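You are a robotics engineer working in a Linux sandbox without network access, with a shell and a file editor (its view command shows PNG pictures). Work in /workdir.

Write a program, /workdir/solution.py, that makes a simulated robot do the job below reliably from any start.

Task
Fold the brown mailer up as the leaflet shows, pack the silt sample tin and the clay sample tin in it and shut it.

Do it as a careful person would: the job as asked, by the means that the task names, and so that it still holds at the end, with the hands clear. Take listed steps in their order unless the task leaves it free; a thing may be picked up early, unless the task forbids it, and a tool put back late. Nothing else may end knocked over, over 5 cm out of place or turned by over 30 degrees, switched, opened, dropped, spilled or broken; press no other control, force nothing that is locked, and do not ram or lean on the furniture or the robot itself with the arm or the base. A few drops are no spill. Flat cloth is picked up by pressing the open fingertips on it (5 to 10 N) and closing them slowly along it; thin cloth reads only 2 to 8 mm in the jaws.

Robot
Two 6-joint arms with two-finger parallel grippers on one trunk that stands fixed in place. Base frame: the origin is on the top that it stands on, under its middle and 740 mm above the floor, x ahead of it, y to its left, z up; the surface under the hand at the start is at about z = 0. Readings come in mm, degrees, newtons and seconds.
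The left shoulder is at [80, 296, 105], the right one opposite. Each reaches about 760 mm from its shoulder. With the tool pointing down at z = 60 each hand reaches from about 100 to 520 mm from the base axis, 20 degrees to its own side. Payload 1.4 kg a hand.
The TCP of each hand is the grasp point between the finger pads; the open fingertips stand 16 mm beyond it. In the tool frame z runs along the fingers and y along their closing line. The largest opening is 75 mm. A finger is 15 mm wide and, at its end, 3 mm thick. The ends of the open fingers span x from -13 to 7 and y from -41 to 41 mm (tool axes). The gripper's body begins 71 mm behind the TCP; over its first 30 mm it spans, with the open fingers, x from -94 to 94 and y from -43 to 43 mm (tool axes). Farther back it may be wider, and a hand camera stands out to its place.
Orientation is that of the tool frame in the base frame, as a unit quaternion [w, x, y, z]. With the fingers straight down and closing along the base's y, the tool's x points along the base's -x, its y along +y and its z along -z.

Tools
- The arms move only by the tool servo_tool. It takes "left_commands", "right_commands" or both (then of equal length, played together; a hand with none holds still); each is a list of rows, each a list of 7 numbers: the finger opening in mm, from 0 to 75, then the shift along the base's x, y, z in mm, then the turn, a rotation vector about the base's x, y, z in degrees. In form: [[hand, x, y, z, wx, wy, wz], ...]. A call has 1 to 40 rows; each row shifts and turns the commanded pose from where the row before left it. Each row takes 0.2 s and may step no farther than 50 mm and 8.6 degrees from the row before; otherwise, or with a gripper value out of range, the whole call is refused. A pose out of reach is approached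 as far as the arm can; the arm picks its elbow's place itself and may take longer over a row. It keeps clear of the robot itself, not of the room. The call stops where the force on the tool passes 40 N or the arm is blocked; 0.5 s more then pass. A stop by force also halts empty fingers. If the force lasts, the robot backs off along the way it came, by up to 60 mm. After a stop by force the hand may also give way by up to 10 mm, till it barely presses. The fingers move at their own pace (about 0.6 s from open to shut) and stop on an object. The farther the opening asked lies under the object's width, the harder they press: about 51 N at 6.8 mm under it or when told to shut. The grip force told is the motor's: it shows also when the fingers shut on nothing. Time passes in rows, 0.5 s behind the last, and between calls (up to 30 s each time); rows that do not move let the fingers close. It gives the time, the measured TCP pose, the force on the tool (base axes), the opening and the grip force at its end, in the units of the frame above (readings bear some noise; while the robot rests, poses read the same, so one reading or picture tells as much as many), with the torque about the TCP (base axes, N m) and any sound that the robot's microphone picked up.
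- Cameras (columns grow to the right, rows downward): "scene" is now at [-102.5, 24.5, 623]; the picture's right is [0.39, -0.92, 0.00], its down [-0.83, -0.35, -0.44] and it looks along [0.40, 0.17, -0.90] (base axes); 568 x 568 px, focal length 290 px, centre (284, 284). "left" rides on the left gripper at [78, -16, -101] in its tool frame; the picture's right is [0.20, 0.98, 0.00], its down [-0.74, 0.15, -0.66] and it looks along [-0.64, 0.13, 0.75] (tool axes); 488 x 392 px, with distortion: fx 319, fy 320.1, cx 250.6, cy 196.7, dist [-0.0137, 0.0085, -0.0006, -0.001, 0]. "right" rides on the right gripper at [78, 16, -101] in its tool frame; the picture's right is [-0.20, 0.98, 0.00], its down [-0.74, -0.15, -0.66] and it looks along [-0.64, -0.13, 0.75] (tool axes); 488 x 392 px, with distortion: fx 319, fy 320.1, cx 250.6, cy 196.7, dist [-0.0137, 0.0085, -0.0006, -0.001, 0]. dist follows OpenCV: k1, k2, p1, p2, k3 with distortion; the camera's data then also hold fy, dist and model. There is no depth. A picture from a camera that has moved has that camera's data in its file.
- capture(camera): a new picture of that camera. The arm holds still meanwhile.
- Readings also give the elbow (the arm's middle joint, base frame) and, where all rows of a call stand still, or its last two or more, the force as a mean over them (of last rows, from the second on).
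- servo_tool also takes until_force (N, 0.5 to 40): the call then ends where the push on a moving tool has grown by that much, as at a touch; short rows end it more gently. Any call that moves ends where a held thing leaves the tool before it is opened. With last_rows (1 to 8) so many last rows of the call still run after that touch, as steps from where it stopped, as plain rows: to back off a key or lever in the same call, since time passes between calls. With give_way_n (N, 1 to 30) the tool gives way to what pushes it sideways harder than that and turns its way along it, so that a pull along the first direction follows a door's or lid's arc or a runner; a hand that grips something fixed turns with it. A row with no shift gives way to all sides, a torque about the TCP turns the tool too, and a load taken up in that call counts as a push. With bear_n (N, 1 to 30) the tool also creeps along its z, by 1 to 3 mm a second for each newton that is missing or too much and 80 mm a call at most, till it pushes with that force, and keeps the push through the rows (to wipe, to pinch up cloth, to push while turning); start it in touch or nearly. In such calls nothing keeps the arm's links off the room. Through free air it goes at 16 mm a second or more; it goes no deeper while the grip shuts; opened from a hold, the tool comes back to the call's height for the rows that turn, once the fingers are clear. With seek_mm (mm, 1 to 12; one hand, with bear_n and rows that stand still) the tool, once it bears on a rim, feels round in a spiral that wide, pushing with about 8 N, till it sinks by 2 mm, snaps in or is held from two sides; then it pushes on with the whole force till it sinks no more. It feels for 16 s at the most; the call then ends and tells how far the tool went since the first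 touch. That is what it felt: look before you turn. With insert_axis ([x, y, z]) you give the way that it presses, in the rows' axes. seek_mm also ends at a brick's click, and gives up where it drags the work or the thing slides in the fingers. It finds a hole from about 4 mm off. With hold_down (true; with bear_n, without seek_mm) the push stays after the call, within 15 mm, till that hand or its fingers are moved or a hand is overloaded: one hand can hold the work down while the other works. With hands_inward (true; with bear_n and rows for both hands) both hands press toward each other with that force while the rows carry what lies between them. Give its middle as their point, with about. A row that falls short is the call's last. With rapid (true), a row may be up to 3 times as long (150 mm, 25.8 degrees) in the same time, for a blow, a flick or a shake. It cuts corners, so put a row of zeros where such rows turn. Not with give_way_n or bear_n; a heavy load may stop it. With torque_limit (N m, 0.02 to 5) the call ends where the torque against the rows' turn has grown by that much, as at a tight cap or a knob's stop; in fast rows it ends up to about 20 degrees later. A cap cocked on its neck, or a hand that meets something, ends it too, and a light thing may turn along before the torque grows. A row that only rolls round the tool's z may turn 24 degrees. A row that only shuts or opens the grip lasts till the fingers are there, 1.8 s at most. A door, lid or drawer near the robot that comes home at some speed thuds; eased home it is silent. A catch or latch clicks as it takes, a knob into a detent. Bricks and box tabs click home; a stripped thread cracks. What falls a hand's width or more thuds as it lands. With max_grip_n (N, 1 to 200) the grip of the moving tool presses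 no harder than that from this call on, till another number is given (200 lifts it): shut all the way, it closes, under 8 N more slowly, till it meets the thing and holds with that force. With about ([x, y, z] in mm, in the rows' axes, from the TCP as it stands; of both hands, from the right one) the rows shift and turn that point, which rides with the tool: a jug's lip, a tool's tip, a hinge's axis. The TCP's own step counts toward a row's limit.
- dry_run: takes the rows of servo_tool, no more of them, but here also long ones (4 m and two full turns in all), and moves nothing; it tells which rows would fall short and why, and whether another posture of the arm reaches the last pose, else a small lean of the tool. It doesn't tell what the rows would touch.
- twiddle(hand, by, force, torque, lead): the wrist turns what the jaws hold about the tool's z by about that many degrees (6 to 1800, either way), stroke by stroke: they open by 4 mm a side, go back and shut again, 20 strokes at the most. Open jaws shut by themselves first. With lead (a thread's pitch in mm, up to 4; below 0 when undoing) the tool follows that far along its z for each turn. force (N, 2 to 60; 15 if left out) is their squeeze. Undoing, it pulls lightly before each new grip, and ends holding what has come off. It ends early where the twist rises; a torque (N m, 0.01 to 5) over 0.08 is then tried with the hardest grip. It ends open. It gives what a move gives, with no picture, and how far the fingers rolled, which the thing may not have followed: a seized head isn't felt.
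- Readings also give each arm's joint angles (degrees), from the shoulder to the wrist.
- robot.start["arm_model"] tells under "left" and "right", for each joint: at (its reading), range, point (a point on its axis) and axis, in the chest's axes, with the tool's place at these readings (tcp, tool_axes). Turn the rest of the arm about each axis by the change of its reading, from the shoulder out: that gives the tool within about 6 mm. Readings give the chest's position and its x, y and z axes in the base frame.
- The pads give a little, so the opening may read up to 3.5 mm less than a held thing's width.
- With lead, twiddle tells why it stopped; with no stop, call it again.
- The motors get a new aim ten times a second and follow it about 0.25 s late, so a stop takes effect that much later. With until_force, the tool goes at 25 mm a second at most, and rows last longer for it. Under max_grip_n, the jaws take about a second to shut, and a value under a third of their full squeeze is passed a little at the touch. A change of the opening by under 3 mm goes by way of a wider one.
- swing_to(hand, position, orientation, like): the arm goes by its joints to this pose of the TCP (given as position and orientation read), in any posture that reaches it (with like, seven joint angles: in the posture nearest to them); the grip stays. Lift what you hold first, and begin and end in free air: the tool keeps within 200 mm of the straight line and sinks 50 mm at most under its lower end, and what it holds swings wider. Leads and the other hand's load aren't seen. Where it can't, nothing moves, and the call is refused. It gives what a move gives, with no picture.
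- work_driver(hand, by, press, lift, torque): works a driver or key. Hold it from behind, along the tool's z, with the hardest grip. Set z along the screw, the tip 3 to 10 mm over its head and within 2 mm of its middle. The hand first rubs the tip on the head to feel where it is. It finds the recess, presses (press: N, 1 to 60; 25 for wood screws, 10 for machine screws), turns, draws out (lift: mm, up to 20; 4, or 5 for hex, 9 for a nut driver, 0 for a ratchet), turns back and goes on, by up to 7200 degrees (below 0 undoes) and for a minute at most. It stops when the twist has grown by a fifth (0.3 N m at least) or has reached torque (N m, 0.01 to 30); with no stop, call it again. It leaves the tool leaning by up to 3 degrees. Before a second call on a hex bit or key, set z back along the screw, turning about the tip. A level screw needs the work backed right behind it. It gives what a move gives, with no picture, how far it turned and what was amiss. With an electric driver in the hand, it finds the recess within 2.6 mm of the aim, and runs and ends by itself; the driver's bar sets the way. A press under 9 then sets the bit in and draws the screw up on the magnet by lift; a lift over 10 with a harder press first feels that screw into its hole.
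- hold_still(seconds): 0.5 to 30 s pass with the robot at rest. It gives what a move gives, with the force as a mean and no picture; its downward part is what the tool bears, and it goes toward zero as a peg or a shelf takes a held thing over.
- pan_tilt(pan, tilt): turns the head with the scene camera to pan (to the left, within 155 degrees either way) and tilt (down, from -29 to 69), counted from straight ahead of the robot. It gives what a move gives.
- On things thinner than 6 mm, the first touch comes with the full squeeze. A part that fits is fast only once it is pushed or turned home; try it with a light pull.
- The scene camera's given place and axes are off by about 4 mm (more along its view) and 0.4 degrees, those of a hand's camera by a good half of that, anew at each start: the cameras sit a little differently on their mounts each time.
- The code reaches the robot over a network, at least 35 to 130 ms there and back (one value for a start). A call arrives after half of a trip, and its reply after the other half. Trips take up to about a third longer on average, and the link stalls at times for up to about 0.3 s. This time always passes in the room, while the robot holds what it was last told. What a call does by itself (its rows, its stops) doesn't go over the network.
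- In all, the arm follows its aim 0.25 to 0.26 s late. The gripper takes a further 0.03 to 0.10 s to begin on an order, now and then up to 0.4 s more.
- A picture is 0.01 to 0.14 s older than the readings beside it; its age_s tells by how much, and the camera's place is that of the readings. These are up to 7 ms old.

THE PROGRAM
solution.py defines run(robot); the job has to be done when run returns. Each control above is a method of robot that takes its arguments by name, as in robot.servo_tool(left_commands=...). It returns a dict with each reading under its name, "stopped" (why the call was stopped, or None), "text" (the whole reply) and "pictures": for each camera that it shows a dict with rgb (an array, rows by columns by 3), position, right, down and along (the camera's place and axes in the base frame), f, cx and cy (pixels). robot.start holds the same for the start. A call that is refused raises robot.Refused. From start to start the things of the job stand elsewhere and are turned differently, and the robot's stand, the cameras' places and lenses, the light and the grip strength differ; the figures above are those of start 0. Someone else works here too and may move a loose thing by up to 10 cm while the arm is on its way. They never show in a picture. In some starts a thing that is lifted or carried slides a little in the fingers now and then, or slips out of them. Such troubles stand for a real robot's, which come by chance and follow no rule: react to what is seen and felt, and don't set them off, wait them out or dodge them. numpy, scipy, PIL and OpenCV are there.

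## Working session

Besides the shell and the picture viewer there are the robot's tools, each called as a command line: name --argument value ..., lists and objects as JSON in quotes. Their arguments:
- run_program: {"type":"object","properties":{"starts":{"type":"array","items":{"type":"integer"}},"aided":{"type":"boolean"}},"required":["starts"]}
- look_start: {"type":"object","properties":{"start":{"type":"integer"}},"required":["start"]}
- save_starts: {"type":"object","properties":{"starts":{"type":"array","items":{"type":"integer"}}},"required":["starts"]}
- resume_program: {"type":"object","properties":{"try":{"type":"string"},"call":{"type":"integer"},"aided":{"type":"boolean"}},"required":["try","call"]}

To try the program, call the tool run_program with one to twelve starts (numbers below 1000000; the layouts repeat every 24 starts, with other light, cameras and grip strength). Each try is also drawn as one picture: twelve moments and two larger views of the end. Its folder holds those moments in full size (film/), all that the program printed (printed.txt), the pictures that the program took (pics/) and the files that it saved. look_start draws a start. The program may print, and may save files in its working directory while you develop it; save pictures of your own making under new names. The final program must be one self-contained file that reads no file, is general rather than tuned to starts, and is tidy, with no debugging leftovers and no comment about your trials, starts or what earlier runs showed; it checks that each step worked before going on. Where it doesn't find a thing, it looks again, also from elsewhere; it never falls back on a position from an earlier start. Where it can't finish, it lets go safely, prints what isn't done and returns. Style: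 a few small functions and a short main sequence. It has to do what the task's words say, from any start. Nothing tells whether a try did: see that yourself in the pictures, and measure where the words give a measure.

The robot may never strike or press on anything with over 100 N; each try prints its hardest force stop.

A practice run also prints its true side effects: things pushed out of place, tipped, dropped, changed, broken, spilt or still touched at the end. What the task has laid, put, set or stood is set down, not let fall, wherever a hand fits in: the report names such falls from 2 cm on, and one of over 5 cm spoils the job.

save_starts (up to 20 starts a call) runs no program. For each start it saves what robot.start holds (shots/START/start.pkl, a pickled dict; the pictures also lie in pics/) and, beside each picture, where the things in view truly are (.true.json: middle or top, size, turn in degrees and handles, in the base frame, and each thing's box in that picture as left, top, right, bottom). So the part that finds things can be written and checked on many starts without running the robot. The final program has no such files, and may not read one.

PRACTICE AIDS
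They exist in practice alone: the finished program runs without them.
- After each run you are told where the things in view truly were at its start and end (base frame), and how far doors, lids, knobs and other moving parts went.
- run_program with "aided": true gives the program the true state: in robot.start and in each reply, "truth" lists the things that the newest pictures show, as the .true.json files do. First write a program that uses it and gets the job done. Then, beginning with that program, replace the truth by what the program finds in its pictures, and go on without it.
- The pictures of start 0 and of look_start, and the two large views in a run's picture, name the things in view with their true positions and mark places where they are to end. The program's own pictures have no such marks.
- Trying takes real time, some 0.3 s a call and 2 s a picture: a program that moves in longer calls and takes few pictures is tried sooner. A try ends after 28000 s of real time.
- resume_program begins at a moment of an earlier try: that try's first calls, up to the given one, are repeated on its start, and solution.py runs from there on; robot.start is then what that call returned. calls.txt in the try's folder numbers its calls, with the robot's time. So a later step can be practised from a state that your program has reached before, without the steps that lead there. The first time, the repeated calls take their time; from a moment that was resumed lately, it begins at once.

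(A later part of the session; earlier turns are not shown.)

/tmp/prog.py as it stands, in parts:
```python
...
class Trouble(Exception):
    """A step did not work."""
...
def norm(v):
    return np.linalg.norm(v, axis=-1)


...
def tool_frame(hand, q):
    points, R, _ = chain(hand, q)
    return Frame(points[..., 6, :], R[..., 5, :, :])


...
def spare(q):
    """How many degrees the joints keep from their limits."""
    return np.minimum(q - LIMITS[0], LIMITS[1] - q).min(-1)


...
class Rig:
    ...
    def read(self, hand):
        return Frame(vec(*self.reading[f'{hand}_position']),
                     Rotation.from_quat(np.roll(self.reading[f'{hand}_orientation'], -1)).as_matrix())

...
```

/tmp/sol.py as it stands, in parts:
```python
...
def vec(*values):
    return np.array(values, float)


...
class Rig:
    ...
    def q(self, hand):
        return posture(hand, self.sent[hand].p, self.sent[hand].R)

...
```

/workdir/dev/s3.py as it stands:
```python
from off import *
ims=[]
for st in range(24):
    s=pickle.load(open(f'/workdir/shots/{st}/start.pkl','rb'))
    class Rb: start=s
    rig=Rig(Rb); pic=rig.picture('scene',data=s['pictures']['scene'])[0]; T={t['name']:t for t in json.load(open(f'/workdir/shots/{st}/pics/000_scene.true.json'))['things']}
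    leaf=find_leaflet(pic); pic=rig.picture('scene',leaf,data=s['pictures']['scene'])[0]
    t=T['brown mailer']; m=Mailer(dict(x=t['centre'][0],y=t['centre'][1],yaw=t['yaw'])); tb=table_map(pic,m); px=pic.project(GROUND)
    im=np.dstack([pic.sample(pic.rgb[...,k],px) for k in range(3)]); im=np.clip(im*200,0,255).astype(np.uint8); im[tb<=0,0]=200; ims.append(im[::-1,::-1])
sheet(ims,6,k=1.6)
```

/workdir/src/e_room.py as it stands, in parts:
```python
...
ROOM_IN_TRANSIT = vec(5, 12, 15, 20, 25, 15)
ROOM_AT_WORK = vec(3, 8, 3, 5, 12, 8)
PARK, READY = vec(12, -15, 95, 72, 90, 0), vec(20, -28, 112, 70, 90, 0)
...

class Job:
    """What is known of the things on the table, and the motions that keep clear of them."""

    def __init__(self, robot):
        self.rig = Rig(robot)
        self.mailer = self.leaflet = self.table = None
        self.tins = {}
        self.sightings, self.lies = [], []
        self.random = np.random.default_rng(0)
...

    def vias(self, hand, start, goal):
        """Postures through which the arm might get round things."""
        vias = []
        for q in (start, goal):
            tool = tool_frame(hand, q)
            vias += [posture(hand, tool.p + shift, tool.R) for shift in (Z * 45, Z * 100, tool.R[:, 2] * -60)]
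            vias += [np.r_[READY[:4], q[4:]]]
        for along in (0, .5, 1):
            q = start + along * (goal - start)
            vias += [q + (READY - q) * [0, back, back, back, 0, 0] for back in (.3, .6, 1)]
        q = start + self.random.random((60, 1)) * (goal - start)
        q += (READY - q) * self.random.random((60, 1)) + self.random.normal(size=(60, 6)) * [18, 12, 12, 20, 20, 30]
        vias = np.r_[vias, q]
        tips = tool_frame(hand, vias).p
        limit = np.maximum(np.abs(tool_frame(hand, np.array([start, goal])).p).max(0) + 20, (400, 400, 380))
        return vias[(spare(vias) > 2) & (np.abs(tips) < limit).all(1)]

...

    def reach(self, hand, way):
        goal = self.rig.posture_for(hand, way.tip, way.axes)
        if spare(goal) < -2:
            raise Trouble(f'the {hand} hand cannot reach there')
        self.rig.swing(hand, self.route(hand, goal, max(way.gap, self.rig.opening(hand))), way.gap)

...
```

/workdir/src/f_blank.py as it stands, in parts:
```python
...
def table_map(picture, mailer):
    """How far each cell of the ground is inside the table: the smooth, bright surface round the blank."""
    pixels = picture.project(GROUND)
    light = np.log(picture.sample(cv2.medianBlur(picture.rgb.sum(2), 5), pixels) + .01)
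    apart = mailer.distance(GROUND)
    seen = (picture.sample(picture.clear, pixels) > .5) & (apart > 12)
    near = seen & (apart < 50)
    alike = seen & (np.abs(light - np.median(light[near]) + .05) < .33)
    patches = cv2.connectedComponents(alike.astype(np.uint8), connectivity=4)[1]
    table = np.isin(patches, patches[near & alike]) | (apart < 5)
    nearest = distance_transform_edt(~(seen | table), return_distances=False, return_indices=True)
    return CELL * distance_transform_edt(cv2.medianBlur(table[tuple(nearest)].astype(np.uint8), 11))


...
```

View /tmp/m.png

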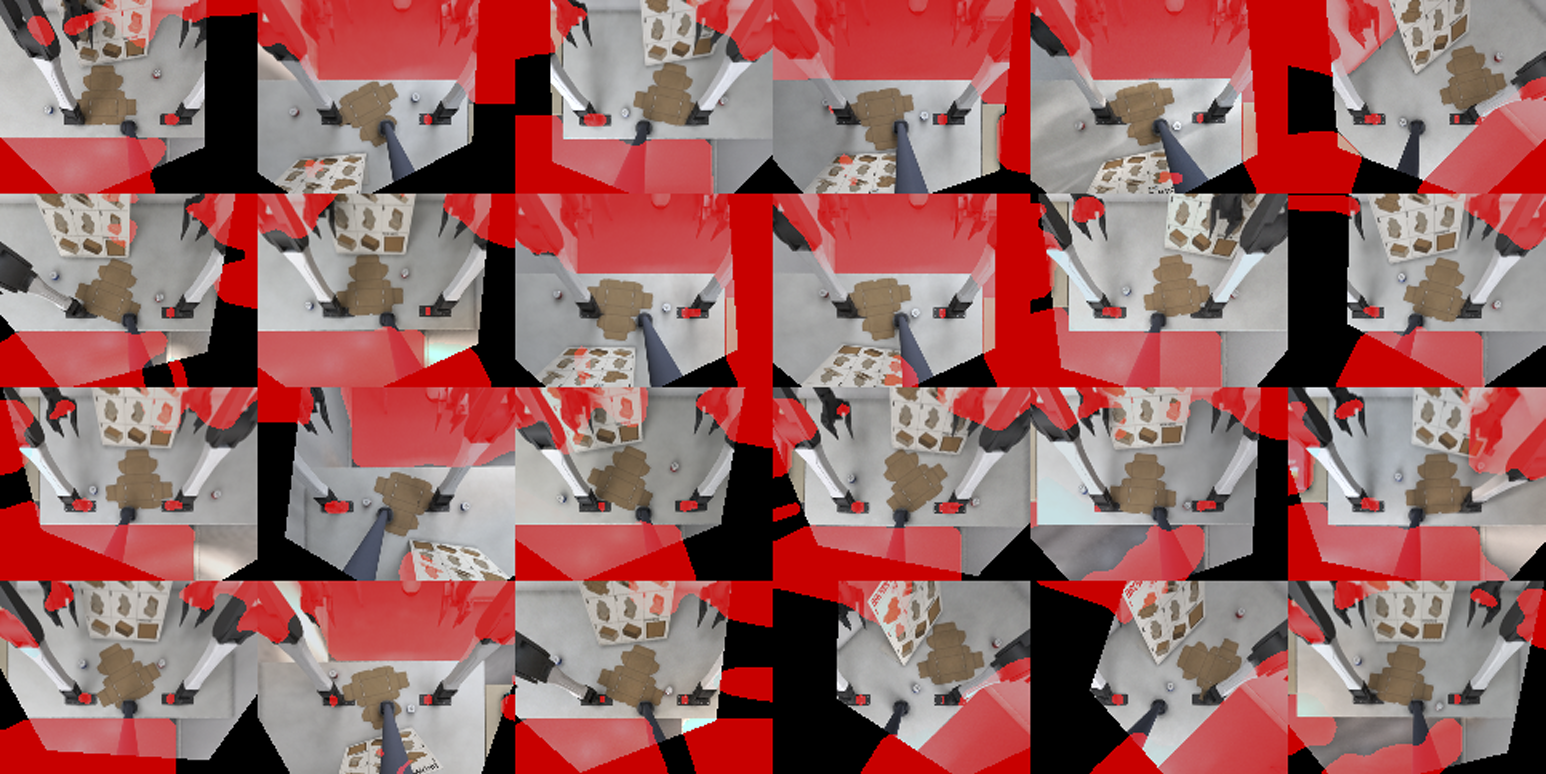

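```bash
cd /workdir; python3 - <<'E'
f='/workdir/src/e_room.py'; s=open(f).read()
i=s.index("        q = start + self.random.random((60, 1))"); j=s.index("    def reach(")
s=s[:i]+'''        q = start + self.random.random((count, 1)).round(1).clip(.2, .8) * (goal - start) / .6 - (goal - start) / 3
        far = self.random.random((count, 1)) ** 2
        q += (READY - q) * far * self.random.random((count, 6))
        vias = np.r_[vias, q + self.random.normal(size=(count, 6)) * [18, 12, 12, 20, 20, 30] * (.3 + far)]
        limit = np.maximum(np.abs(tool_frame(hand, np.array([start, goal])).p).max(0) + 20, (400, 400, 380))
        return vias[(spare(vias) > 4) & (np.abs(tool_frame(hand, vias).p) < limit).all(1)]

    def route(self, hand, goal, opening):
        """The postures of a short way to the goal that keeps clear of everything."""
        start = self.rig.q(hand)
        end_centres, end_gaps = self.gaps(hand, np.array([start, goal]), opening)

        def intrusion(q):
            centres, gaps = self.gaps(hand, q, opening)
            away = norm(centres[:, None] - end_centres)[..., None]
            wanted = np.minimum(ROOM_IN_TRANSIT, (end_gaps - 1.5 + .15 * away).min(1))
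            return np.maximum(wanted - gaps, 0).max((1, 2))
        found = []
        for count in (50, 120, 250):
            vias = self.vias(hand, start, goal, count)
            found.append(cheapest_path(np.r_[[start, goal], vias[intrusion(vias) < 3]], intrusion, 3 * count))
            if found[-1][0] < 3:
                break
        worst, path = min(found, key=lambda f: f[0])
        if worst > 10:
            raise Trouble(f'no free way is found for the {hand} arm')
        return path

'''+s[j:]
s=s.replace("q = start + self.random.random((count, 1)).round(1).clip(.2, .8) * (goal - start) / .6 - (goal - start) / 3","q = start + self.random.uniform(-.5, 1.5, (count, 1)).clip(0, 1) * (goal - start)")
s=s.replace("def vias(self, hand, start, goal):","def vias(self, hand, start, goal, count):")
s=s.replace('''class Job:''','''def cheapest_path(nodes, intrusion, tests):
    """From the first posture to the second; legs are tested as they come into question. Also its worst intrusion."""
    lengths = (np.abs(nodes[:, None] - nodes) * [8, 8, 6, 4, 4, 3]).max(2)
    costs, tested = lengths + 60, np.full(lengths.shape, np.nan)
    while True:
        spent = np.isfinite(tested).sum() > tests
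        before, path = dijkstra(costs + spent * 1e6 * np.isnan(tested), indices=0, return_predecessors=True)[1], [1]
        while path[0]:
            path.insert(0, before[path[0]])
        untested = [(a, b) for a, b in zip(path, path[1:]) if np.isnan(tested[a, b])]
        if not untested:
            return tested[path[:-1], path[1:]].max(), nodes[path[1:]]
        for a, b in untested:
            tested[a, b] = intrusion(np.linspace(nodes[a], nodes[b], int(lengths[a, b] / 16) + 3)).max()
            costs[a, b] += 150 * tested[a, b]


class Job:''')
s=s.replace("ROOM_AT_WORK = vec(3, 8","ROOM_AT_WORK = vec(6, 8")
open(f,'w').write(s)
f='/workdir/src/f_blank.py'; s=open(f).read()
s=s.replace("    alike = seen & (np.abs(light - np.median(light[near]) + .05) < .33)\n","    smooth = cv2.morphologyEx(light, cv2.MORPH_GRADIENT, np.ones((2, 2))) < .07\n    alike = seen & smooth & (np.abs(light - np.median(light[near]) + .05) < .4)\n")
open(f,'w').write(s)
E
cd dev; python3 s3.py; (python3 mock2.py {} 0 1 3 4 8 > /tmp/o1 &  python3 mock2.py {} 9 13 15 19  > /tmp/o2; wait); cat /tmp/o1 /tmp/o2 | paste - - | cut -c1-200; for s in 0 1 3 4 8 9 13 15 19; do grep MOCK /tmp/trace$s.txt | sed "s/servo_tool<//; s/.*MOCK/$s/"; done | sort -k3 | cut -c1-100 | paste - - | head -40
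```

```text
# 0 FAILED 4 Trouble('no free way is found for the right arm') ['learn:44', 'route:867'] 	   pics 32 cpu 31 pushes 3
# 1 FAILED 1 Trouble('no free way is found for the right arm') ['learn:44', 'route:867'] 	   pics 11 cpu 10 pushes 0
# 3 FAILED 2 Trouble('the silt sample tin cannot be set aside') ['clear_table:1163', 'set_aside:1143'] 	   pics 14 cpu 2 pushes 0
# 4 FAILED 2 Trouble('the silt sample tin cannot be set aside') ['clear_table:1163', 'set_aside:1143'] 	   pics 14 cpu 3 pushes 0
# 8 ALL OK 908.0000000000002 	   pics 90 cpu 28 pushes 6
# 9 ALL OK 934.6 	   pics 94 cpu 35 pushes 8
# 13 FAILED 3 Trouble('no free way is found for the right arm') ['lay_blank:1295', '_g:1792', 'push_blank:1270', 'reach:874', 'route:867'] 	   pics 22 cpu 25 pushes 4
# 15 ALL OK 836.2000000000002 	   pics 82 cpu 38 pushes 2
# 19 ALL OK 950.3999999999997 	   pics 92 cpu 55 pushes 7
15 right stroke<lift_lid {'leaf': 9}	9 left swing<learn {'self': -46, 'joint': -77}
0 left swing<learn {'self': -5}	19 left swing<learn {'self': 1}
19 right swing<learn {'self': 1}	9 left swing<learn {'self': 3}
15 right swing<park<survey {'leaf': 5}	
```

View /tmp/m.png

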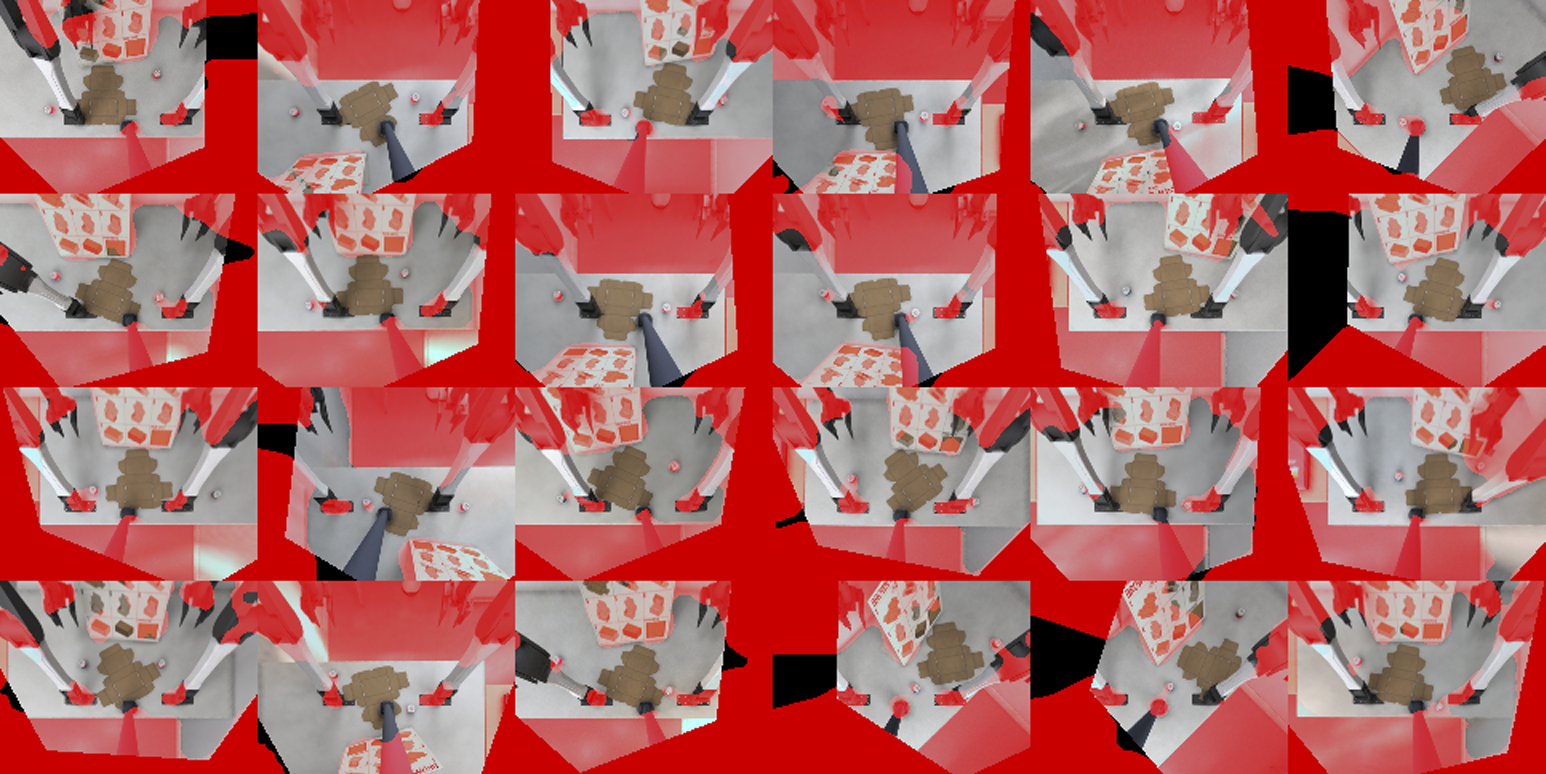

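```bash
cd /workdir; ls; ls src dev; wc -l src/*.py; cat src/a_*.py src/b_*.py
```

```text
dev
pics
runs
shots
solution.py
src
start0
dev:
__pycache__
build.py
cal.py
cam.py
card.py
coll.pkl
coll.py
design.py
errfit.py
exp.py
flat.py
hist.py
kin.py
lib.py
mock.py
mock2.py
mont.py
off.py
s1.py
s2.py
s3.py
scan.py
t1.py
t2.py
t3.py
t4.py
t5.py
t6.py
tail.py
th18.pkl
topmap.py

src:
a_geometry.py
b_things.py
c_vision.py
d_rig.py
e_room.py
f_blank.py
g_strokes.py
h_steps.py
  198 src/a_geometry.py
   92 src/b_things.py
  249 src/c_vision.py
  201 src/d_rig.py
  189 src/e_room.py
  367 src/f_blank.py
  197 src/g_strokes.py
  239 src/h_steps.py
 1732 total
"""Folds the brown mailer as its leaflet shows, packs the two sample tins in it and shuts it.

Units are mm, degrees and newtons. The mailer's own frame has its origin under the middle of the base panel, u towards
the right side wall, v towards the lid and z up. Strokes are written in that frame for the right hand and are
mirrored for the left.
"""
import re
from contextlib import suppress
from dataclasses import dataclass, replace

import cv2
import numpy as np
from scipy.ndimage import distance_transform_edt, map_coordinates
from scipy.optimize import least_squares
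from scipy.sparse.csgraph import dijkstra
from scipy.spatial.transform import Rotation

X, Y, Z = np.eye(3)
SIDE = {'left': 1, 'right': -1}
OTHER = {'left': 'right', 'right': 'left'}


class Trouble(Exception):
    """A step did not work."""


# ---------------------------------------------------------------- geometry

def vec(*values):
    return np.array(values, float)


def norm(v):
    return np.linalg.norm(v, axis=-1)


def heading(degrees):
    a = np.radians(degrees)
    return np.stack([np.cos(a), np.sin(a), 0 * a], -1)


def bearing(v):
    return np.degrees(np.arctan2(v[..., 1], v[..., 0]))


def wrap(degrees):
    return (degrees + 180) % 360 - 180


def rot(axis, degrees):
    a, k = np.radians(degrees)[..., None, None], np.cross(np.eye(3), axis)
    return np.eye(3) + np.sin(a) * k + (1 - np.cos(a)) * (k @ k)


def from_rotvec(degrees):
    return Rotation.from_rotvec(degrees, degrees=True).as_matrix()


def to_rotvec(R):
    return Rotation.from_matrix(R).as_rotvec(degrees=True)


def apply(R, v):
    return (R @ v[..., None])[..., 0]


def aim(azimuth, lean, roll):
    """Tool axes with the wrist leaning towards the azimuth; the camera is at azimuth + roll."""
    return rot(Z, azimuth) @ rot(Y, lean) @ rot(Z, roll) @ np.diag([1., -1, -1])


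@dataclass
class Frame:
    p: np.ndarray
    R: np.ndarray

    def out(self, points):
        return points @ self.R.T + self.p

    def into(self, points):
        return (points - self.p) @ self.R

    def __matmul__(self, inner):
        return Frame(self.out(inner.p), self.R @ inner.R)

    def inverse(self):
        return Frame(-self.p @ self.R, self.R.T)


def nudged(values):
    """The frame of a shift and a rotation vector."""
    return Frame(values[:3], from_rotvec(values[3:6]))


# ---------------------------------------------------------------- the arms' shape

LINKS = np.array([(20, 0, 41), (0, 0, 264), (-60, 0, 245), (0, 0, 73.5), (0, 0, 0), (44.2, 0, 166.5)])
LIMITS = np.array([(-148, -88, 28, -88, 2, -118), (173, 118, 175, 88, 178, 118)], float)
STIFFNESS = vec(250, 330, 330, 17, 17, 9)  # of the joints, N m per radian
MASSES = ((1, (0, 0, 132), 1.4), (2, (-30, 0, 122), 1.0), (3, (0, 0, 37), .45), (5, (0, 0, 20), .4),
          (5, (10, 0, 90), .7))
TIP = vec(1, 0, 14.2)  # between the fingertips, from the TCP

# Balls that cover the robot: link (6: from the TCP), middle as on the left arm, radius.
BALLS = np.array(
    [(0, 0, 0, 0, 45), (0, 12, 0, 38, 54)] + [(1, 0, 0, z, 38) for z in (50, 100, 150, 200)] + [(1, 0, 0, 264, 50)]
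    + [(2, -50, 0, 10, 42)] + [(2, -60, 0, z, 33) for z in (60, 110, 160, 205)]
    + [(3, 0, 0, 0, 47), (3, -20, 0, 36, 37), (3, -64, 0, 70, 38), (4, 0, 0, -8, 32), (4, 0, 0, 30, 30)]
    + [(6, -44, 0, -102, 30)] + [(6, x, y, -72, 17) for x in (-80, -45, -10) for y in (-28, 0, 28)]
    + [(6, 85, -17, -109, 19), (6, 55, -13, -108, 11), (6, 30, -10, -108, 11), (6, 5, -8, -108, 11)], float)
FINGER_BALLS = np.array([(1, 1, 11, 6), (-3, 2, 1, 9), (-3, 4, -14, 10), (-19, 4, -13, 9), (-5, 7, -33, 12),
                         (-28, 7, -31, 12), (-7, 11, -51, 14), (-42, 11, -49, 14)], float)
BALL_LINK = np.r_[BALLS[:, 0], [6] * 2 * len(FINGER_BALLS)].astype(int)
BALL_RADIUS = np.r_[BALLS[:, 4], FINGER_BALLS[:, 3], FINGER_BALLS[:, 3]]
MAST = np.array([(-9, 0, 28, 54), (-14, 0, 84, 39)] + [(8 - z * .27, 0, z, 25) for z in range(125, 600, 35)], float)


def arm_base(hand):
    return vec(60, 300 * SIDE[hand], 0)


def chain(hand, q):
    """Places of the six joints and the TCP, the links' axes and the joints' axes, for any array of postures."""
    s, q = SIDE[hand], np.asarray(q, float) - [0, 0, 0, 0, 90, 0]
    local = np.array([-s * Z, Y, Y, Y, -s * X, -s * Z])
    R = [rot(local[0], q[..., 0])]
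    for j in range(1, 6):
        R.append(R[-1] @ rot(local[j], q[..., j]))
    R = np.stack(R, -3)
    steps = apply(R, LINKS)
    points = arm_base(hand) + 64 * Z + np.cumsum(np.insert(steps, 0, 0, axis=-2), -2)
    return points, R, apply(R, local)


def tool_frame(hand, q):
    points, R, _ = chain(hand, q)
    return Frame(points[..., 6, :], R[..., 5, :, :])


def posture(hand, p, R):
    """Joint angles that put the TCP at p with axes R."""
    s, upper, fore = SIDE[hand], norm(LINKS[1]), norm(LINKS[2])
    wrist = p - R @ LINKS[5] - arm_base(hand)
    yaw = bearing(wrist)
    R = rot(Z, -yaw) @ R
    bend = np.degrees(np.arcsin(np.clip(-R[..., 1, 2], -1, 1)))
    pitch = (np.degrees(np.arctan2(R[..., 0, 2], R[..., 2, 2])) + 45) % 360 - 45
    roll = bearing((rot(X, -bend) @ rot(Y, -pitch) @ R)[..., 0])
    r = norm(wrist[..., :2]) - 20 - 73.5 * np.sin(np.radians(pitch))
    z = wrist[..., 2] - 105 - 73.5 * np.cos(np.radians(pitch))
    stretch = (r * r + z * z - upper ** 2 - fore ** 2) / (2 * upper * fore)
    knee = np.arccos(np.clip(stretch, -1, 1))
    shoulder = np.degrees(np.arctan2(r, z) - np.arctan2(fore * np.sin(knee), upper + fore * np.cos(knee)))
    elbow = np.degrees(knee + np.arctan2(60, 245))
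    return np.stack([-s * yaw, shoulder, elbow, pitch - shoulder - elbow, 90 - s * bend, -s * roll], -1)


def spare(q):
    """How many degrees the joints keep from their limits."""
    return np.minimum(q - LIMITS[0], LIMITS[1] - q).min(-1)


def ball_centres(hand, q, gap):
    points, R, _ = chain(hand, q)
    finger = FINGER_BALLS[:, :3] + Y * gap / 2
    local = np.r_[BALLS[:, 1:4], finger, finger * [1, -1, 1]] * [1, SIDE[hand], 1]
    return points[..., BALL_LINK, :] + apply(R[..., np.minimum(BALL_LINK, 5), :, :], local)


def weight_torques(hand, q):
    points, R, axes = chain(hand, q)
    torques = np.zeros(np.shape(q))
    for link, middle, mass in MASSES:
        lever = (points[..., link, :] + R[..., link, :, :] @ middle)[..., None, :] - points[..., :6, :]
        torques += (np.cross(lever, -Z * mass * 9.81e-3) * axes).sum(-1) * (np.arange(6) <= link)
    return torques


# An arm's errors: joint offsets (6), sag per N m (4), shift and tilt of its base (5), its camera's mount (6).
ARM_ERROR_MEAN = np.r_[[0] * 6, .1, .1, .6, .6, [0] * 11]
ARM_ERROR_SPREAD = np.r_[[3] * 6, .1, .1, .3, .5, 8, 8, 8, 1, 1, 2, 2, 2, .3, .3, .3]
HEAD_ERROR_SPREAD = vec(3, 3, 5, .4, .4, .4)


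def joint_errors(hand, q, errors):
    return errors[:6] + np.r_[0, errors[6:10], 0] * weight_torques(hand, q)


def stand_error(hand, errors):
    return nudged(np.r_[arm_base(hand) + errors[10:13], errors[13:15], 0]) @ Frame(-arm_base(hand), np.eye(3))


def true_tool(hand, reading, errors):
    """Where the tool truly is when it reads so."""
    q = posture(hand, reading.p, reading.R)
    return stand_error(hand, errors) @ tool_frame(hand, q + joint_errors(hand, q, errors))


# ---------------------------------------------------------------- the things' shapes

CARD = 3
TIN_RADIUS, TIN_HEIGHT = 23.5, 23
LEAFLET_LEAN = 26.8
SHEET = Frame(vec(0, 0, 0), rot(X, 90 - LEAFLET_LEAN))  # the printed face, from the middle of its foot


def cut_out():
    """The panels: parent, a point of the crease, the bearing from the crease outwards, outline."""
    def box(u0, u1, v0, v1):
        return [(u0, v0), (u1, v0), (u1, v1), (u0, v1)]
    flap = [(72, 213.6), (72, 236), (69, 250), (62, 258), (52, 262)]
    ear = [(85, 56), (130, 56), (133, 60), (133, 90), (109, 105), (85, 106.5)]
    wing = [(77, 109.5), (85, 112), (95, 119), (108, 134), (120, 152), (120, 186), (77, 205)]
    panels = {'base': (None, (0, 0), 0, box(-88.3, 88.3, -54, 54)),
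              'front': ('base', (0, -54), -90, box(-85, 85, -108.5, -54)),
              'back': ('base', (0, 54), 90, box(-85, 85, 54, 108.9)),
              'lid': ('back', (0, 108.9), 90, box(-77, 77, 108.9, 213.6)),
              'flap': ('lid', (0, 213.6), 90, flap + [(-u, v) for u, v in flap[::-1]])}
    for hand, s in SIDE.items():
        for name, parent, u, outline in (
                ('front ear', 'front', 85, np.multiply(ear, [1, -1])), ('back ear', 'back', 85, ear),
                ('wing', 'lid', 77, wing), ('wall', 'base', 88.3, box(88.3, 143.3, -54.3, 54.3)),
                ('rim', f'{hand} wall', 143.3, box(143.3, 150.2, -50.5, 50.5)),
                ('lining', f'{hand} rim', 150.2, [(150.2, -50.5), (202, -48), (202, 48), (150.2, 50.5)])):
            panels[f'{hand} {name}'] = (parent, (-s * u, 0), 90 + 90 * s, np.multiply(outline, [-s, 1]))
    return {name: (parent, vec(*crease, CARD / 2), np.cross(heading(out), Z), np.insert(vec(*outline), 2, 0, axis=1))
            for name, (parent, crease, out, outline) in panels.items()}


PANELS = cut_out()


def edge_samples(step=4):
    """Points along all the panels' edges, the edges' directions there, and the panels' numbers."""
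    rows = []
    for number, (*_, outline) in enumerate(PANELS.values()):
        for a, b in zip(outline, np.roll(outline, -1, 0)):
            n = round(norm(b - a) / step)
            rows += [(*(a + (b - a) * (k + .5) / n), *((b - a) / norm(b - a)), number) for k in range(n)]
    rows = np.array(rows)
    return rows[:, :3], rows[:, 3:6], rows[:, 6].astype(int)


EDGE_POINT, EDGE_ALONG, EDGE_PANEL = edge_samples()


class Mailer:
    """The mailer in one state: x, y, z, pitch, roll, yaw and each panel's angle at its crease; 0 if left out."""

    def __init__(self, state):
        self.state = state
        self.frame = Frame(vec(self['x'], self['y'], self['z']),
                           rot(Z, self['yaw']) @ rot(X, self['pitch']) @ rot(Y, self['roll']))
        self.panels = {}
        for name, (parent, crease, axis, _) in PANELS.items():
            R = rot(axis, self[name])
            self.panels[name] = self.panels.get(parent, self.frame) @ Frame(crease - R @ crease, R)

    def __getitem__(self, name):
        return self.state.get(name, 0.)

    def but(self, changes):
        return Mailer({**self.state, **changes})

    def place(self, points, panels):
        """Where points of the flat blank are now."""
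        frames = self.panels.values()
        return apply(np.array([f.R for f in frames])[panels], points) + np.array([f.p for f in frames])[panels]

    def solids(self):
        """The corners of each panel's two faces."""
        return [self.panels[name].out(np.array([outline, outline + Z * CARD])) for name, (*_, outline) in PANELS.items()]

    def distance(self, points):
        return np.min([box_distance(self.panels[name].into(points), outline.min(0), outline.max(0) + Z * CARD)
                       for name, (*_, outline) in PANELS.items()], 0)


def box_distance(points, low, high):
    return norm(points - np.clip(points, low, high))


def leaflet_distance(leaflet, points):
    """From the wedge that holds the sheet and its prop."""
    local = leaflet.into(points)
    beyond = np.stack([np.abs(local[..., 0]) - 210, local[..., 1] - 193, local[..., 2] - 265,
                       SHEET.into(local)[..., 2]], -1)
    return np.where(beyond.max(-1) > 0, norm(np.maximum(beyond, 0)), beyond.max(-1))
```

```bash
cd /workdir; cat src/c_*.py
```

```text
# ---------------------------------------------------------------- pictures

class Picture:
    """A white-balanced, undistorted picture, its camera's frame and which of its pixels show more than the robot."""

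    def __init__(self, data):
        self.K = np.array([(data['f'], 0, data['cx']), (0, data.get('fy', data['f']), data['cy']), (0, 0, 1)])
        self.camera = Frame(vec(*data['position']), np.column_stack([data[k] for k in ('right', 'down', 'along')]))
        rgb = data['rgb'].astype(np.float32)
        if 'dist' in data:
            rgb = cv2.undistort(rgb, self.K, np.array(data['dist']))
        smooth = cv2.blur(rgb, (5, 5)).reshape(-1, 3)
        pale = smooth[smooth.max(1) < 252]
        pale = pale[pale[:, 2] >= np.percentile(pale[:, 2], 90)]
        self.rgb = rgb = cv2.GaussianBlur(rgb, (0, 0), .7) / np.median(pale, 0)
        self.warmth = rgb[..., 0] - rgb[..., 2]
        self.brown = np.clip((self.warmth / (rgb.sum(2) + .15) - .075) * 25, -1, 1)
        self.clear = cv2.erode((rgb.sum(2) > 0).astype(np.float32), np.ones((5, 5)), borderValue=0)

    def project(self, points, camera=None):
        local = (camera or self.camera).into(points) @ self.K.T
        return local[..., :2] / np.maximum(local[..., 2:], 1)

    def rays(self, pixels):
        rays = np.insert(pixels, 2, 1, axis=-1) @ (self.camera.R @ np.linalg.inv(self.K)).T
        return rays / norm(rays)[..., None]

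    def on_plane(self, pixels, z):
        rays = self.rays(pixels)
        return self.camera.p + rays * (z - self.camera.p[2]) / np.minimum(rays[..., 2:], -1e-3)

    @staticmethod
    def sample(layer, pixels):
        return map_coordinates(layer, [pixels[..., 1], pixels[..., 0]], order=1)

    def hide(self, balls, leaflet=None, step=4):
        """Marks what lies behind these balls or on the leaflet as not seen."""
        height, width = self.clear.shape
        rays = self.rays(np.dstack(np.meshgrid(np.arange(1.5, width, step), np.arange(1.5, height, step))))
        offsets = balls[:, :3] - self.camera.p
        apart = norm(offsets) > balls[:, 3] + 15
        hidden = (rays @ offsets[apart].T > np.sqrt(norm(offsets[apart]) ** 2 - balls[apart, 3] ** 2)).any(2)
        if leaflet:
            sheet = leaflet @ SHEET
            eye, towards = sheet.into(self.camera.p), rays @ sheet.R
            depth = -eye[2] / np.where(np.abs(towards[..., 2]) < 1e-6, 1e-6, towards[..., 2])
            spot = eye + towards * depth[..., None]
            hidden |= (depth > 0) & (np.abs(spot[..., 0]) < 205) & (np.abs(spot[..., 1] - 150) < 148)
        self.clear *= cv2.resize((~hidden).astype(np.float32), (width, height), interpolation=cv2.INTER_NEAREST)


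def silhouette(shape, faces):
    """Fills panels given as the pixels of their two faces."""
    mask = np.zeros(shape, np.uint8)
    for corners in faces:
        cv2.fillConvexPoly(mask, cv2.convexHull(np.round(corners.reshape(-1, 2) * 8).astype(np.int32)), 1, shift=3)
    return mask.astype(np.float32)


def agreement(picture, mailer):
    """How many more pixels within the mailer's silhouette are brown than not, and how many are seen."""
    seen = silhouette(picture.clear.shape, [picture.project(s) for s in mailer.solids()]) * picture.clear
    return (seen * picture.brown).sum(), seen.sum()


def search_pose(picture, mailer, reach, turns, cell=3):
    """The mailer shifted by up to reach and turned by one of the turns so that it covers the brown best."""
    size, pad = 300 // cell, reach // cell
    steps = np.arange(-size - pad, size + pad + 1) * cell
    ground = mailer.frame.p * [1, 1, 0] + np.dstack([*np.meshgrid(steps, steps), np.full((len(steps),) * 2, CARD)])
    evidence = picture.sample(picture.brown * picture.clear, picture.project(ground))
    best = None
    for turn in turns:
        shadows = [picture.on_plane(picture.project(s), CARD) - mailer.frame.p
                   for s in mailer.but({'yaw': mailer['yaw'] + turn}).solids()]
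        inside = silhouette((2 * size + 1,) * 2, [s[..., :2] / cell + size for s in shadows])
        template = 1.7 * inside - .7 * cv2.dilate(inside, np.ones((15, 15)))
        _, score, _, (i, j) = cv2.minMaxLoc(cv2.matchTemplate(evidence, template, cv2.TM_CCORR))
        if best is None or score > best[0]:
            best = score, {'x': mailer['x'] + (i - pad) * cell, 'y': mailer['y'] + (j - pad) * cell,
                           'yaw': wrap(mailer['yaw'] + turn)}
    return mailer.but(best[1])


def search_angle(picture, mailer, name, angles):
    """The mailer with this panel at the angle that agrees best; a tie goes to the angle that was expected."""
    tried = [mailer.but({name: angle}) for angle in (mailer[name], *angles)]
    return max(tried, key=lambda m: agreement(picture, m)[0] - .3 * abs(m[name] - mailer[name]))


@dataclass
class Edges:
    """Points of the blank's outline, and the places and directions in which a picture shows them."""
    points: np.ndarray
    panels: np.ndarray
    pixels: np.ndarray
    normals: np.ndarray
    expected: int

    def misses(self, picture, mailer, camera=None):
        return ((picture.project(mailer.place(self.points, self.panels), camera) - self.pixels) * self.normals).sum(1)


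def outline_samples(picture, mailer):
    """The edge points on the silhouette: their numbers, places in the blank, pixels and outward normals."""
    under, over, ahead = (mailer.place(EDGE_POINT + d, EDGE_PANEL) for d in (0, Z * CARD, EDGE_ALONG))
    raised = under[:, 2] > 10
    under, over, ahead = map(picture.project, (under, over, ahead))
    normals = (ahead - under) @ [(0, 1), (-1, 0)] / (norm(ahead - under)[:, None] + 1e-9)
    mask = silhouette(picture.clear.shape, [picture.project(s) for s in mailer.solids()])
    middle, beside = (under + over) / 2, normals * (2.5 + norm(over - under)[:, None] / 2)
    sides = picture.sample(mask, middle - beside) - picture.sample(mask, middle + beside)
    normals *= np.sign(sides)[:, None]
    # Near the table a cut edge lies in shade, so there the brown ends with the face that is turned to the camera.
    facing = np.array([frame.into(picture.camera.p)[2] > 0 for frame in mailer.panels.values()])[EDGE_PANEL]
    top = np.where(raised, ((over - under) * normals).sum(1) > 0, facing)[:, None]
    outer = np.abs(sides) > .7
    return EDGE_PANEL[outer], (EDGE_POINT + top * Z * CARD)[outer], np.where(top, over, under)[outer], normals[outer]


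def match_edges(picture, mailer, width):
    """Looks across the silhouette's outline, by width pixels each way, for the step from brown to not brown."""
    panels, points, pixels, normals = outline_samples(picture, mailer)
    steps = np.arange(-width - 1, width + 1.1, .5)
    across = pixels[:, None] + normals[:, None] * steps[:, None]
    in_view = picture.sample(picture.clear, across).min(1) > .5
    warmth = picture.sample(picture.warmth, across)
    drop = warmth[:, :-4] - warmth[:, 4:]
    row, k = np.arange(len(drop)), drop[:, 1:-1].argmax(1) + 1
    before, peak, after = drop[row, k - 1], drop[row, k], drop[row, k + 1]
    offset = steps[k + 2] + .5 * np.clip(.5 * (before - after) / np.minimum(before - 2 * peak + after, -1e-6), -1, 1)
    pixels = pixels + normals * offset[:, None]
    beyond = 2 + CARD * picture.K[0, 0] / norm(mailer.frame.p - picture.camera.p)
    found = in_view & (peak > .03) & (picture.sample(picture.brown, pixels + normals * beyond) < 0)
    found &= picture.sample(picture.brown, pixels - normals * 2.5) > 0
    return Edges(points[found], panels[found], pixels[found], normals[found], in_view.sum())


def fit_outline(picture, mailer, spreads, widths):
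    """Adjusts the named parts of the mailer's state, each trusted to its spread, to the outline in the picture.

    Gives the mailer, its edges and the share of the outline in view that was found where it should be."""
    def varied(x):
        return mailer.but({name: mailer[name] + spread * k for (name, spread), k in zip(spreads.items(), x)})
    x = np.zeros(len(spreads))
    for width in widths:
        edges = match_edges(picture, varied(x), width)
        x = least_squares(lambda x: np.r_[edges.misses(picture, varied(x)), x], x, loss='soft_l1' if width > 4 else
                          'cauchy', f_scale=max(.6, width / 6), max_nfev=12).x
    fitted = varied(x)
    return fitted, edges, (np.abs(edges.misses(picture, fitted)) < 1.5).sum() / max(edges.expected, 30)


def find_leaflet(picture):
    """The leaflet's frame, from its three by three drawings with white between them; None if it is not seen."""
    def spots(columns, rows):
        return SHEET.out(np.array([(a, b, 0.) for a in columns for b in rows]))
    drawn, blank = spots((-150, -110, -20, 20, 110, 150), (58, 138, 218)), spots((-66, 66), (58, 138, 218))
    blank = np.r_[blank, spots((-130, 0, 130), (8, 270)), spots((-165, -35, 95), (168,)), spots((-200, 200), (58, 138))]
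    points, weights = np.r_[drawn, blank], np.r_[[1] * len(drawn), [-1] * len(blank)]
    ink = np.clip(picture.warmth / (picture.rgb.sum(2) + .15) / .04 - 1, -1, 1)
    evidence = cv2.GaussianBlur(ink * picture.clear, (0, 0), 1.5)

    def best(middle, shifts, turns):
        feet = middle + np.array([(a, b, 0) for a in shifts for b in shifts])
        found = []
        for turn in turns:
            R = rot(Z, turn)
            scores = picture.sample(evidence, picture.project(feet[:, None] + points @ R.T)) @ weights
            scores[(feet - picture.camera.p) @ R[:, 1] < 0] = 0
            found.append((scores.max(), turn, feet[scores.argmax()]))
        return max(found, key=lambda f: f[0])
    _, turn, foot = best(vec(100, 0, 0), np.arange(-540, 541, 15), range(0, 360, 6))
    score, turn, foot = best(foot, np.arange(-18, 19, 3), turn + np.arange(-6, 7))
    return Frame(foot, rot(Z, turn)) if score > 15 else None


def find_tin(picture, colour):
    """The foot of the tin with a red or blue band, and whether its whole width is seen; None if it is not seen."""
    r, g, b = np.moveaxis(picture.rgb, 2, 0)
    tint = (np.minimum(r - 2 * g + b, r - b) if colour == 'red' else b - np.maximum(r, g)) / (r + g + b + .3)
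    count, patches = cv2.connectedComponents((tint > .055).astype(np.uint8))
    found = []
    for label in range(1, count):
        rows, columns = np.nonzero(patches == label)
        strong = tint[rows, columns] > .4 * tint[rows, columns].max()
        rows, columns = rows[strong], columns[strong]
        if len(rows) < 8 or tint[rows, columns].max() < .08 or picture.clear[rows, columns].mean() < .3:
            continue
        band = picture.on_plane(np.c_[columns, rows], 9) * [1, 1, 0]
        away = heading(bearing(band.mean(0) - picture.camera.p))
        across = band @ np.cross(Z, away)
        foot = band.mean(0) + away * TIN_RADIUS * .75
        if 20 < np.ptp(across) < 62 and np.ptp(band @ away) < 90 and min(norm(foot - arm_base(h)) for h in SIDE) < 640:
            found.append((tint[rows, columns].max() * np.ptp(across), foot, np.ptp(across) > 36))
    return max(found, key=lambda f: f[0])[1:] if found else None


# ---------------------------------------------------------------- calibration

@dataclass
class Sighting:
    """The flat blank's edges in one picture, with the camera's and tool's frames as they were read."""
    camera: str
    picture: Picture
    camera_read: Frame
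    tool_read: Frame
    edges: Edges
    lie: int


def true_camera(camera, camera_read, tool_read, errors):
    if camera not in SIDE:
        return camera_read @ nudged(errors[camera])
    mount = tool_read.inverse() @ camera_read
    return true_tool(camera, tool_read, errors[camera]) @ mount @ nudged(errors[camera][15:])


def blank_edges(picture, mailer):
    """The flat blank's edges in a picture whose camera may be some centimetres and degrees off; None if unsure."""
    mailer = search_pose(picture, mailer, 48, range(-8, 9, 2))
    free = {'x': 30, 'y': 30, 'z': 20, 'pitch': 6, 'roll': 6, 'yaw': 6}
    fitted, edges, share = fit_outline(picture, mailer, free, (18, 12, 8, 5, 3, 3))
    good = np.abs(edges.misses(picture, fitted)) < 1.5
    if share > .6 and good.sum() > 40:
        return Edges(edges.points[good], edges.panels[good], edges.pixels[good], edges.normals[good], edges.expected)


def calibrate(sightings, lies):
    """The errors of both arms and of the head's camera that explain the sightings of the blank as it lay."""
    def unpack(x):
        errors = {hand: ARM_ERROR_MEAN + ARM_ERROR_SPREAD * part for hand, part in zip(SIDE, x[:42].reshape(2, -1))}
        errors['scene'] = HEAD_ERROR_SPREAD * x[42:48]
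        return errors, [lie.but({k: lie[k] + 10 * d for k, d in zip(('x', 'y', 'yaw'), part)})
                        for lie, part in zip(lies, x[48:].reshape(-1, 3))]

    def view_misses(x):
        errors, blanks = unpack(x)
        return [s.edges.misses(s.picture, blanks[s.lie], true_camera(s.camera, s.camera_read, s.tool_read, errors))
                / np.sqrt(len(s.edges.pixels)) for s in sightings]
    x = np.zeros(48 + 3 * len(lies))
    while True:
        x = least_squares(lambda x: np.concatenate([x / 2.5, *view_misses(x)]), x, ftol=1e-3).x
        rms = [norm(misses) for misses in view_misses(x)]
        if max(rms) < 3:
            return unpack(x)
        del sightings[int(np.argmax(rms))]
```

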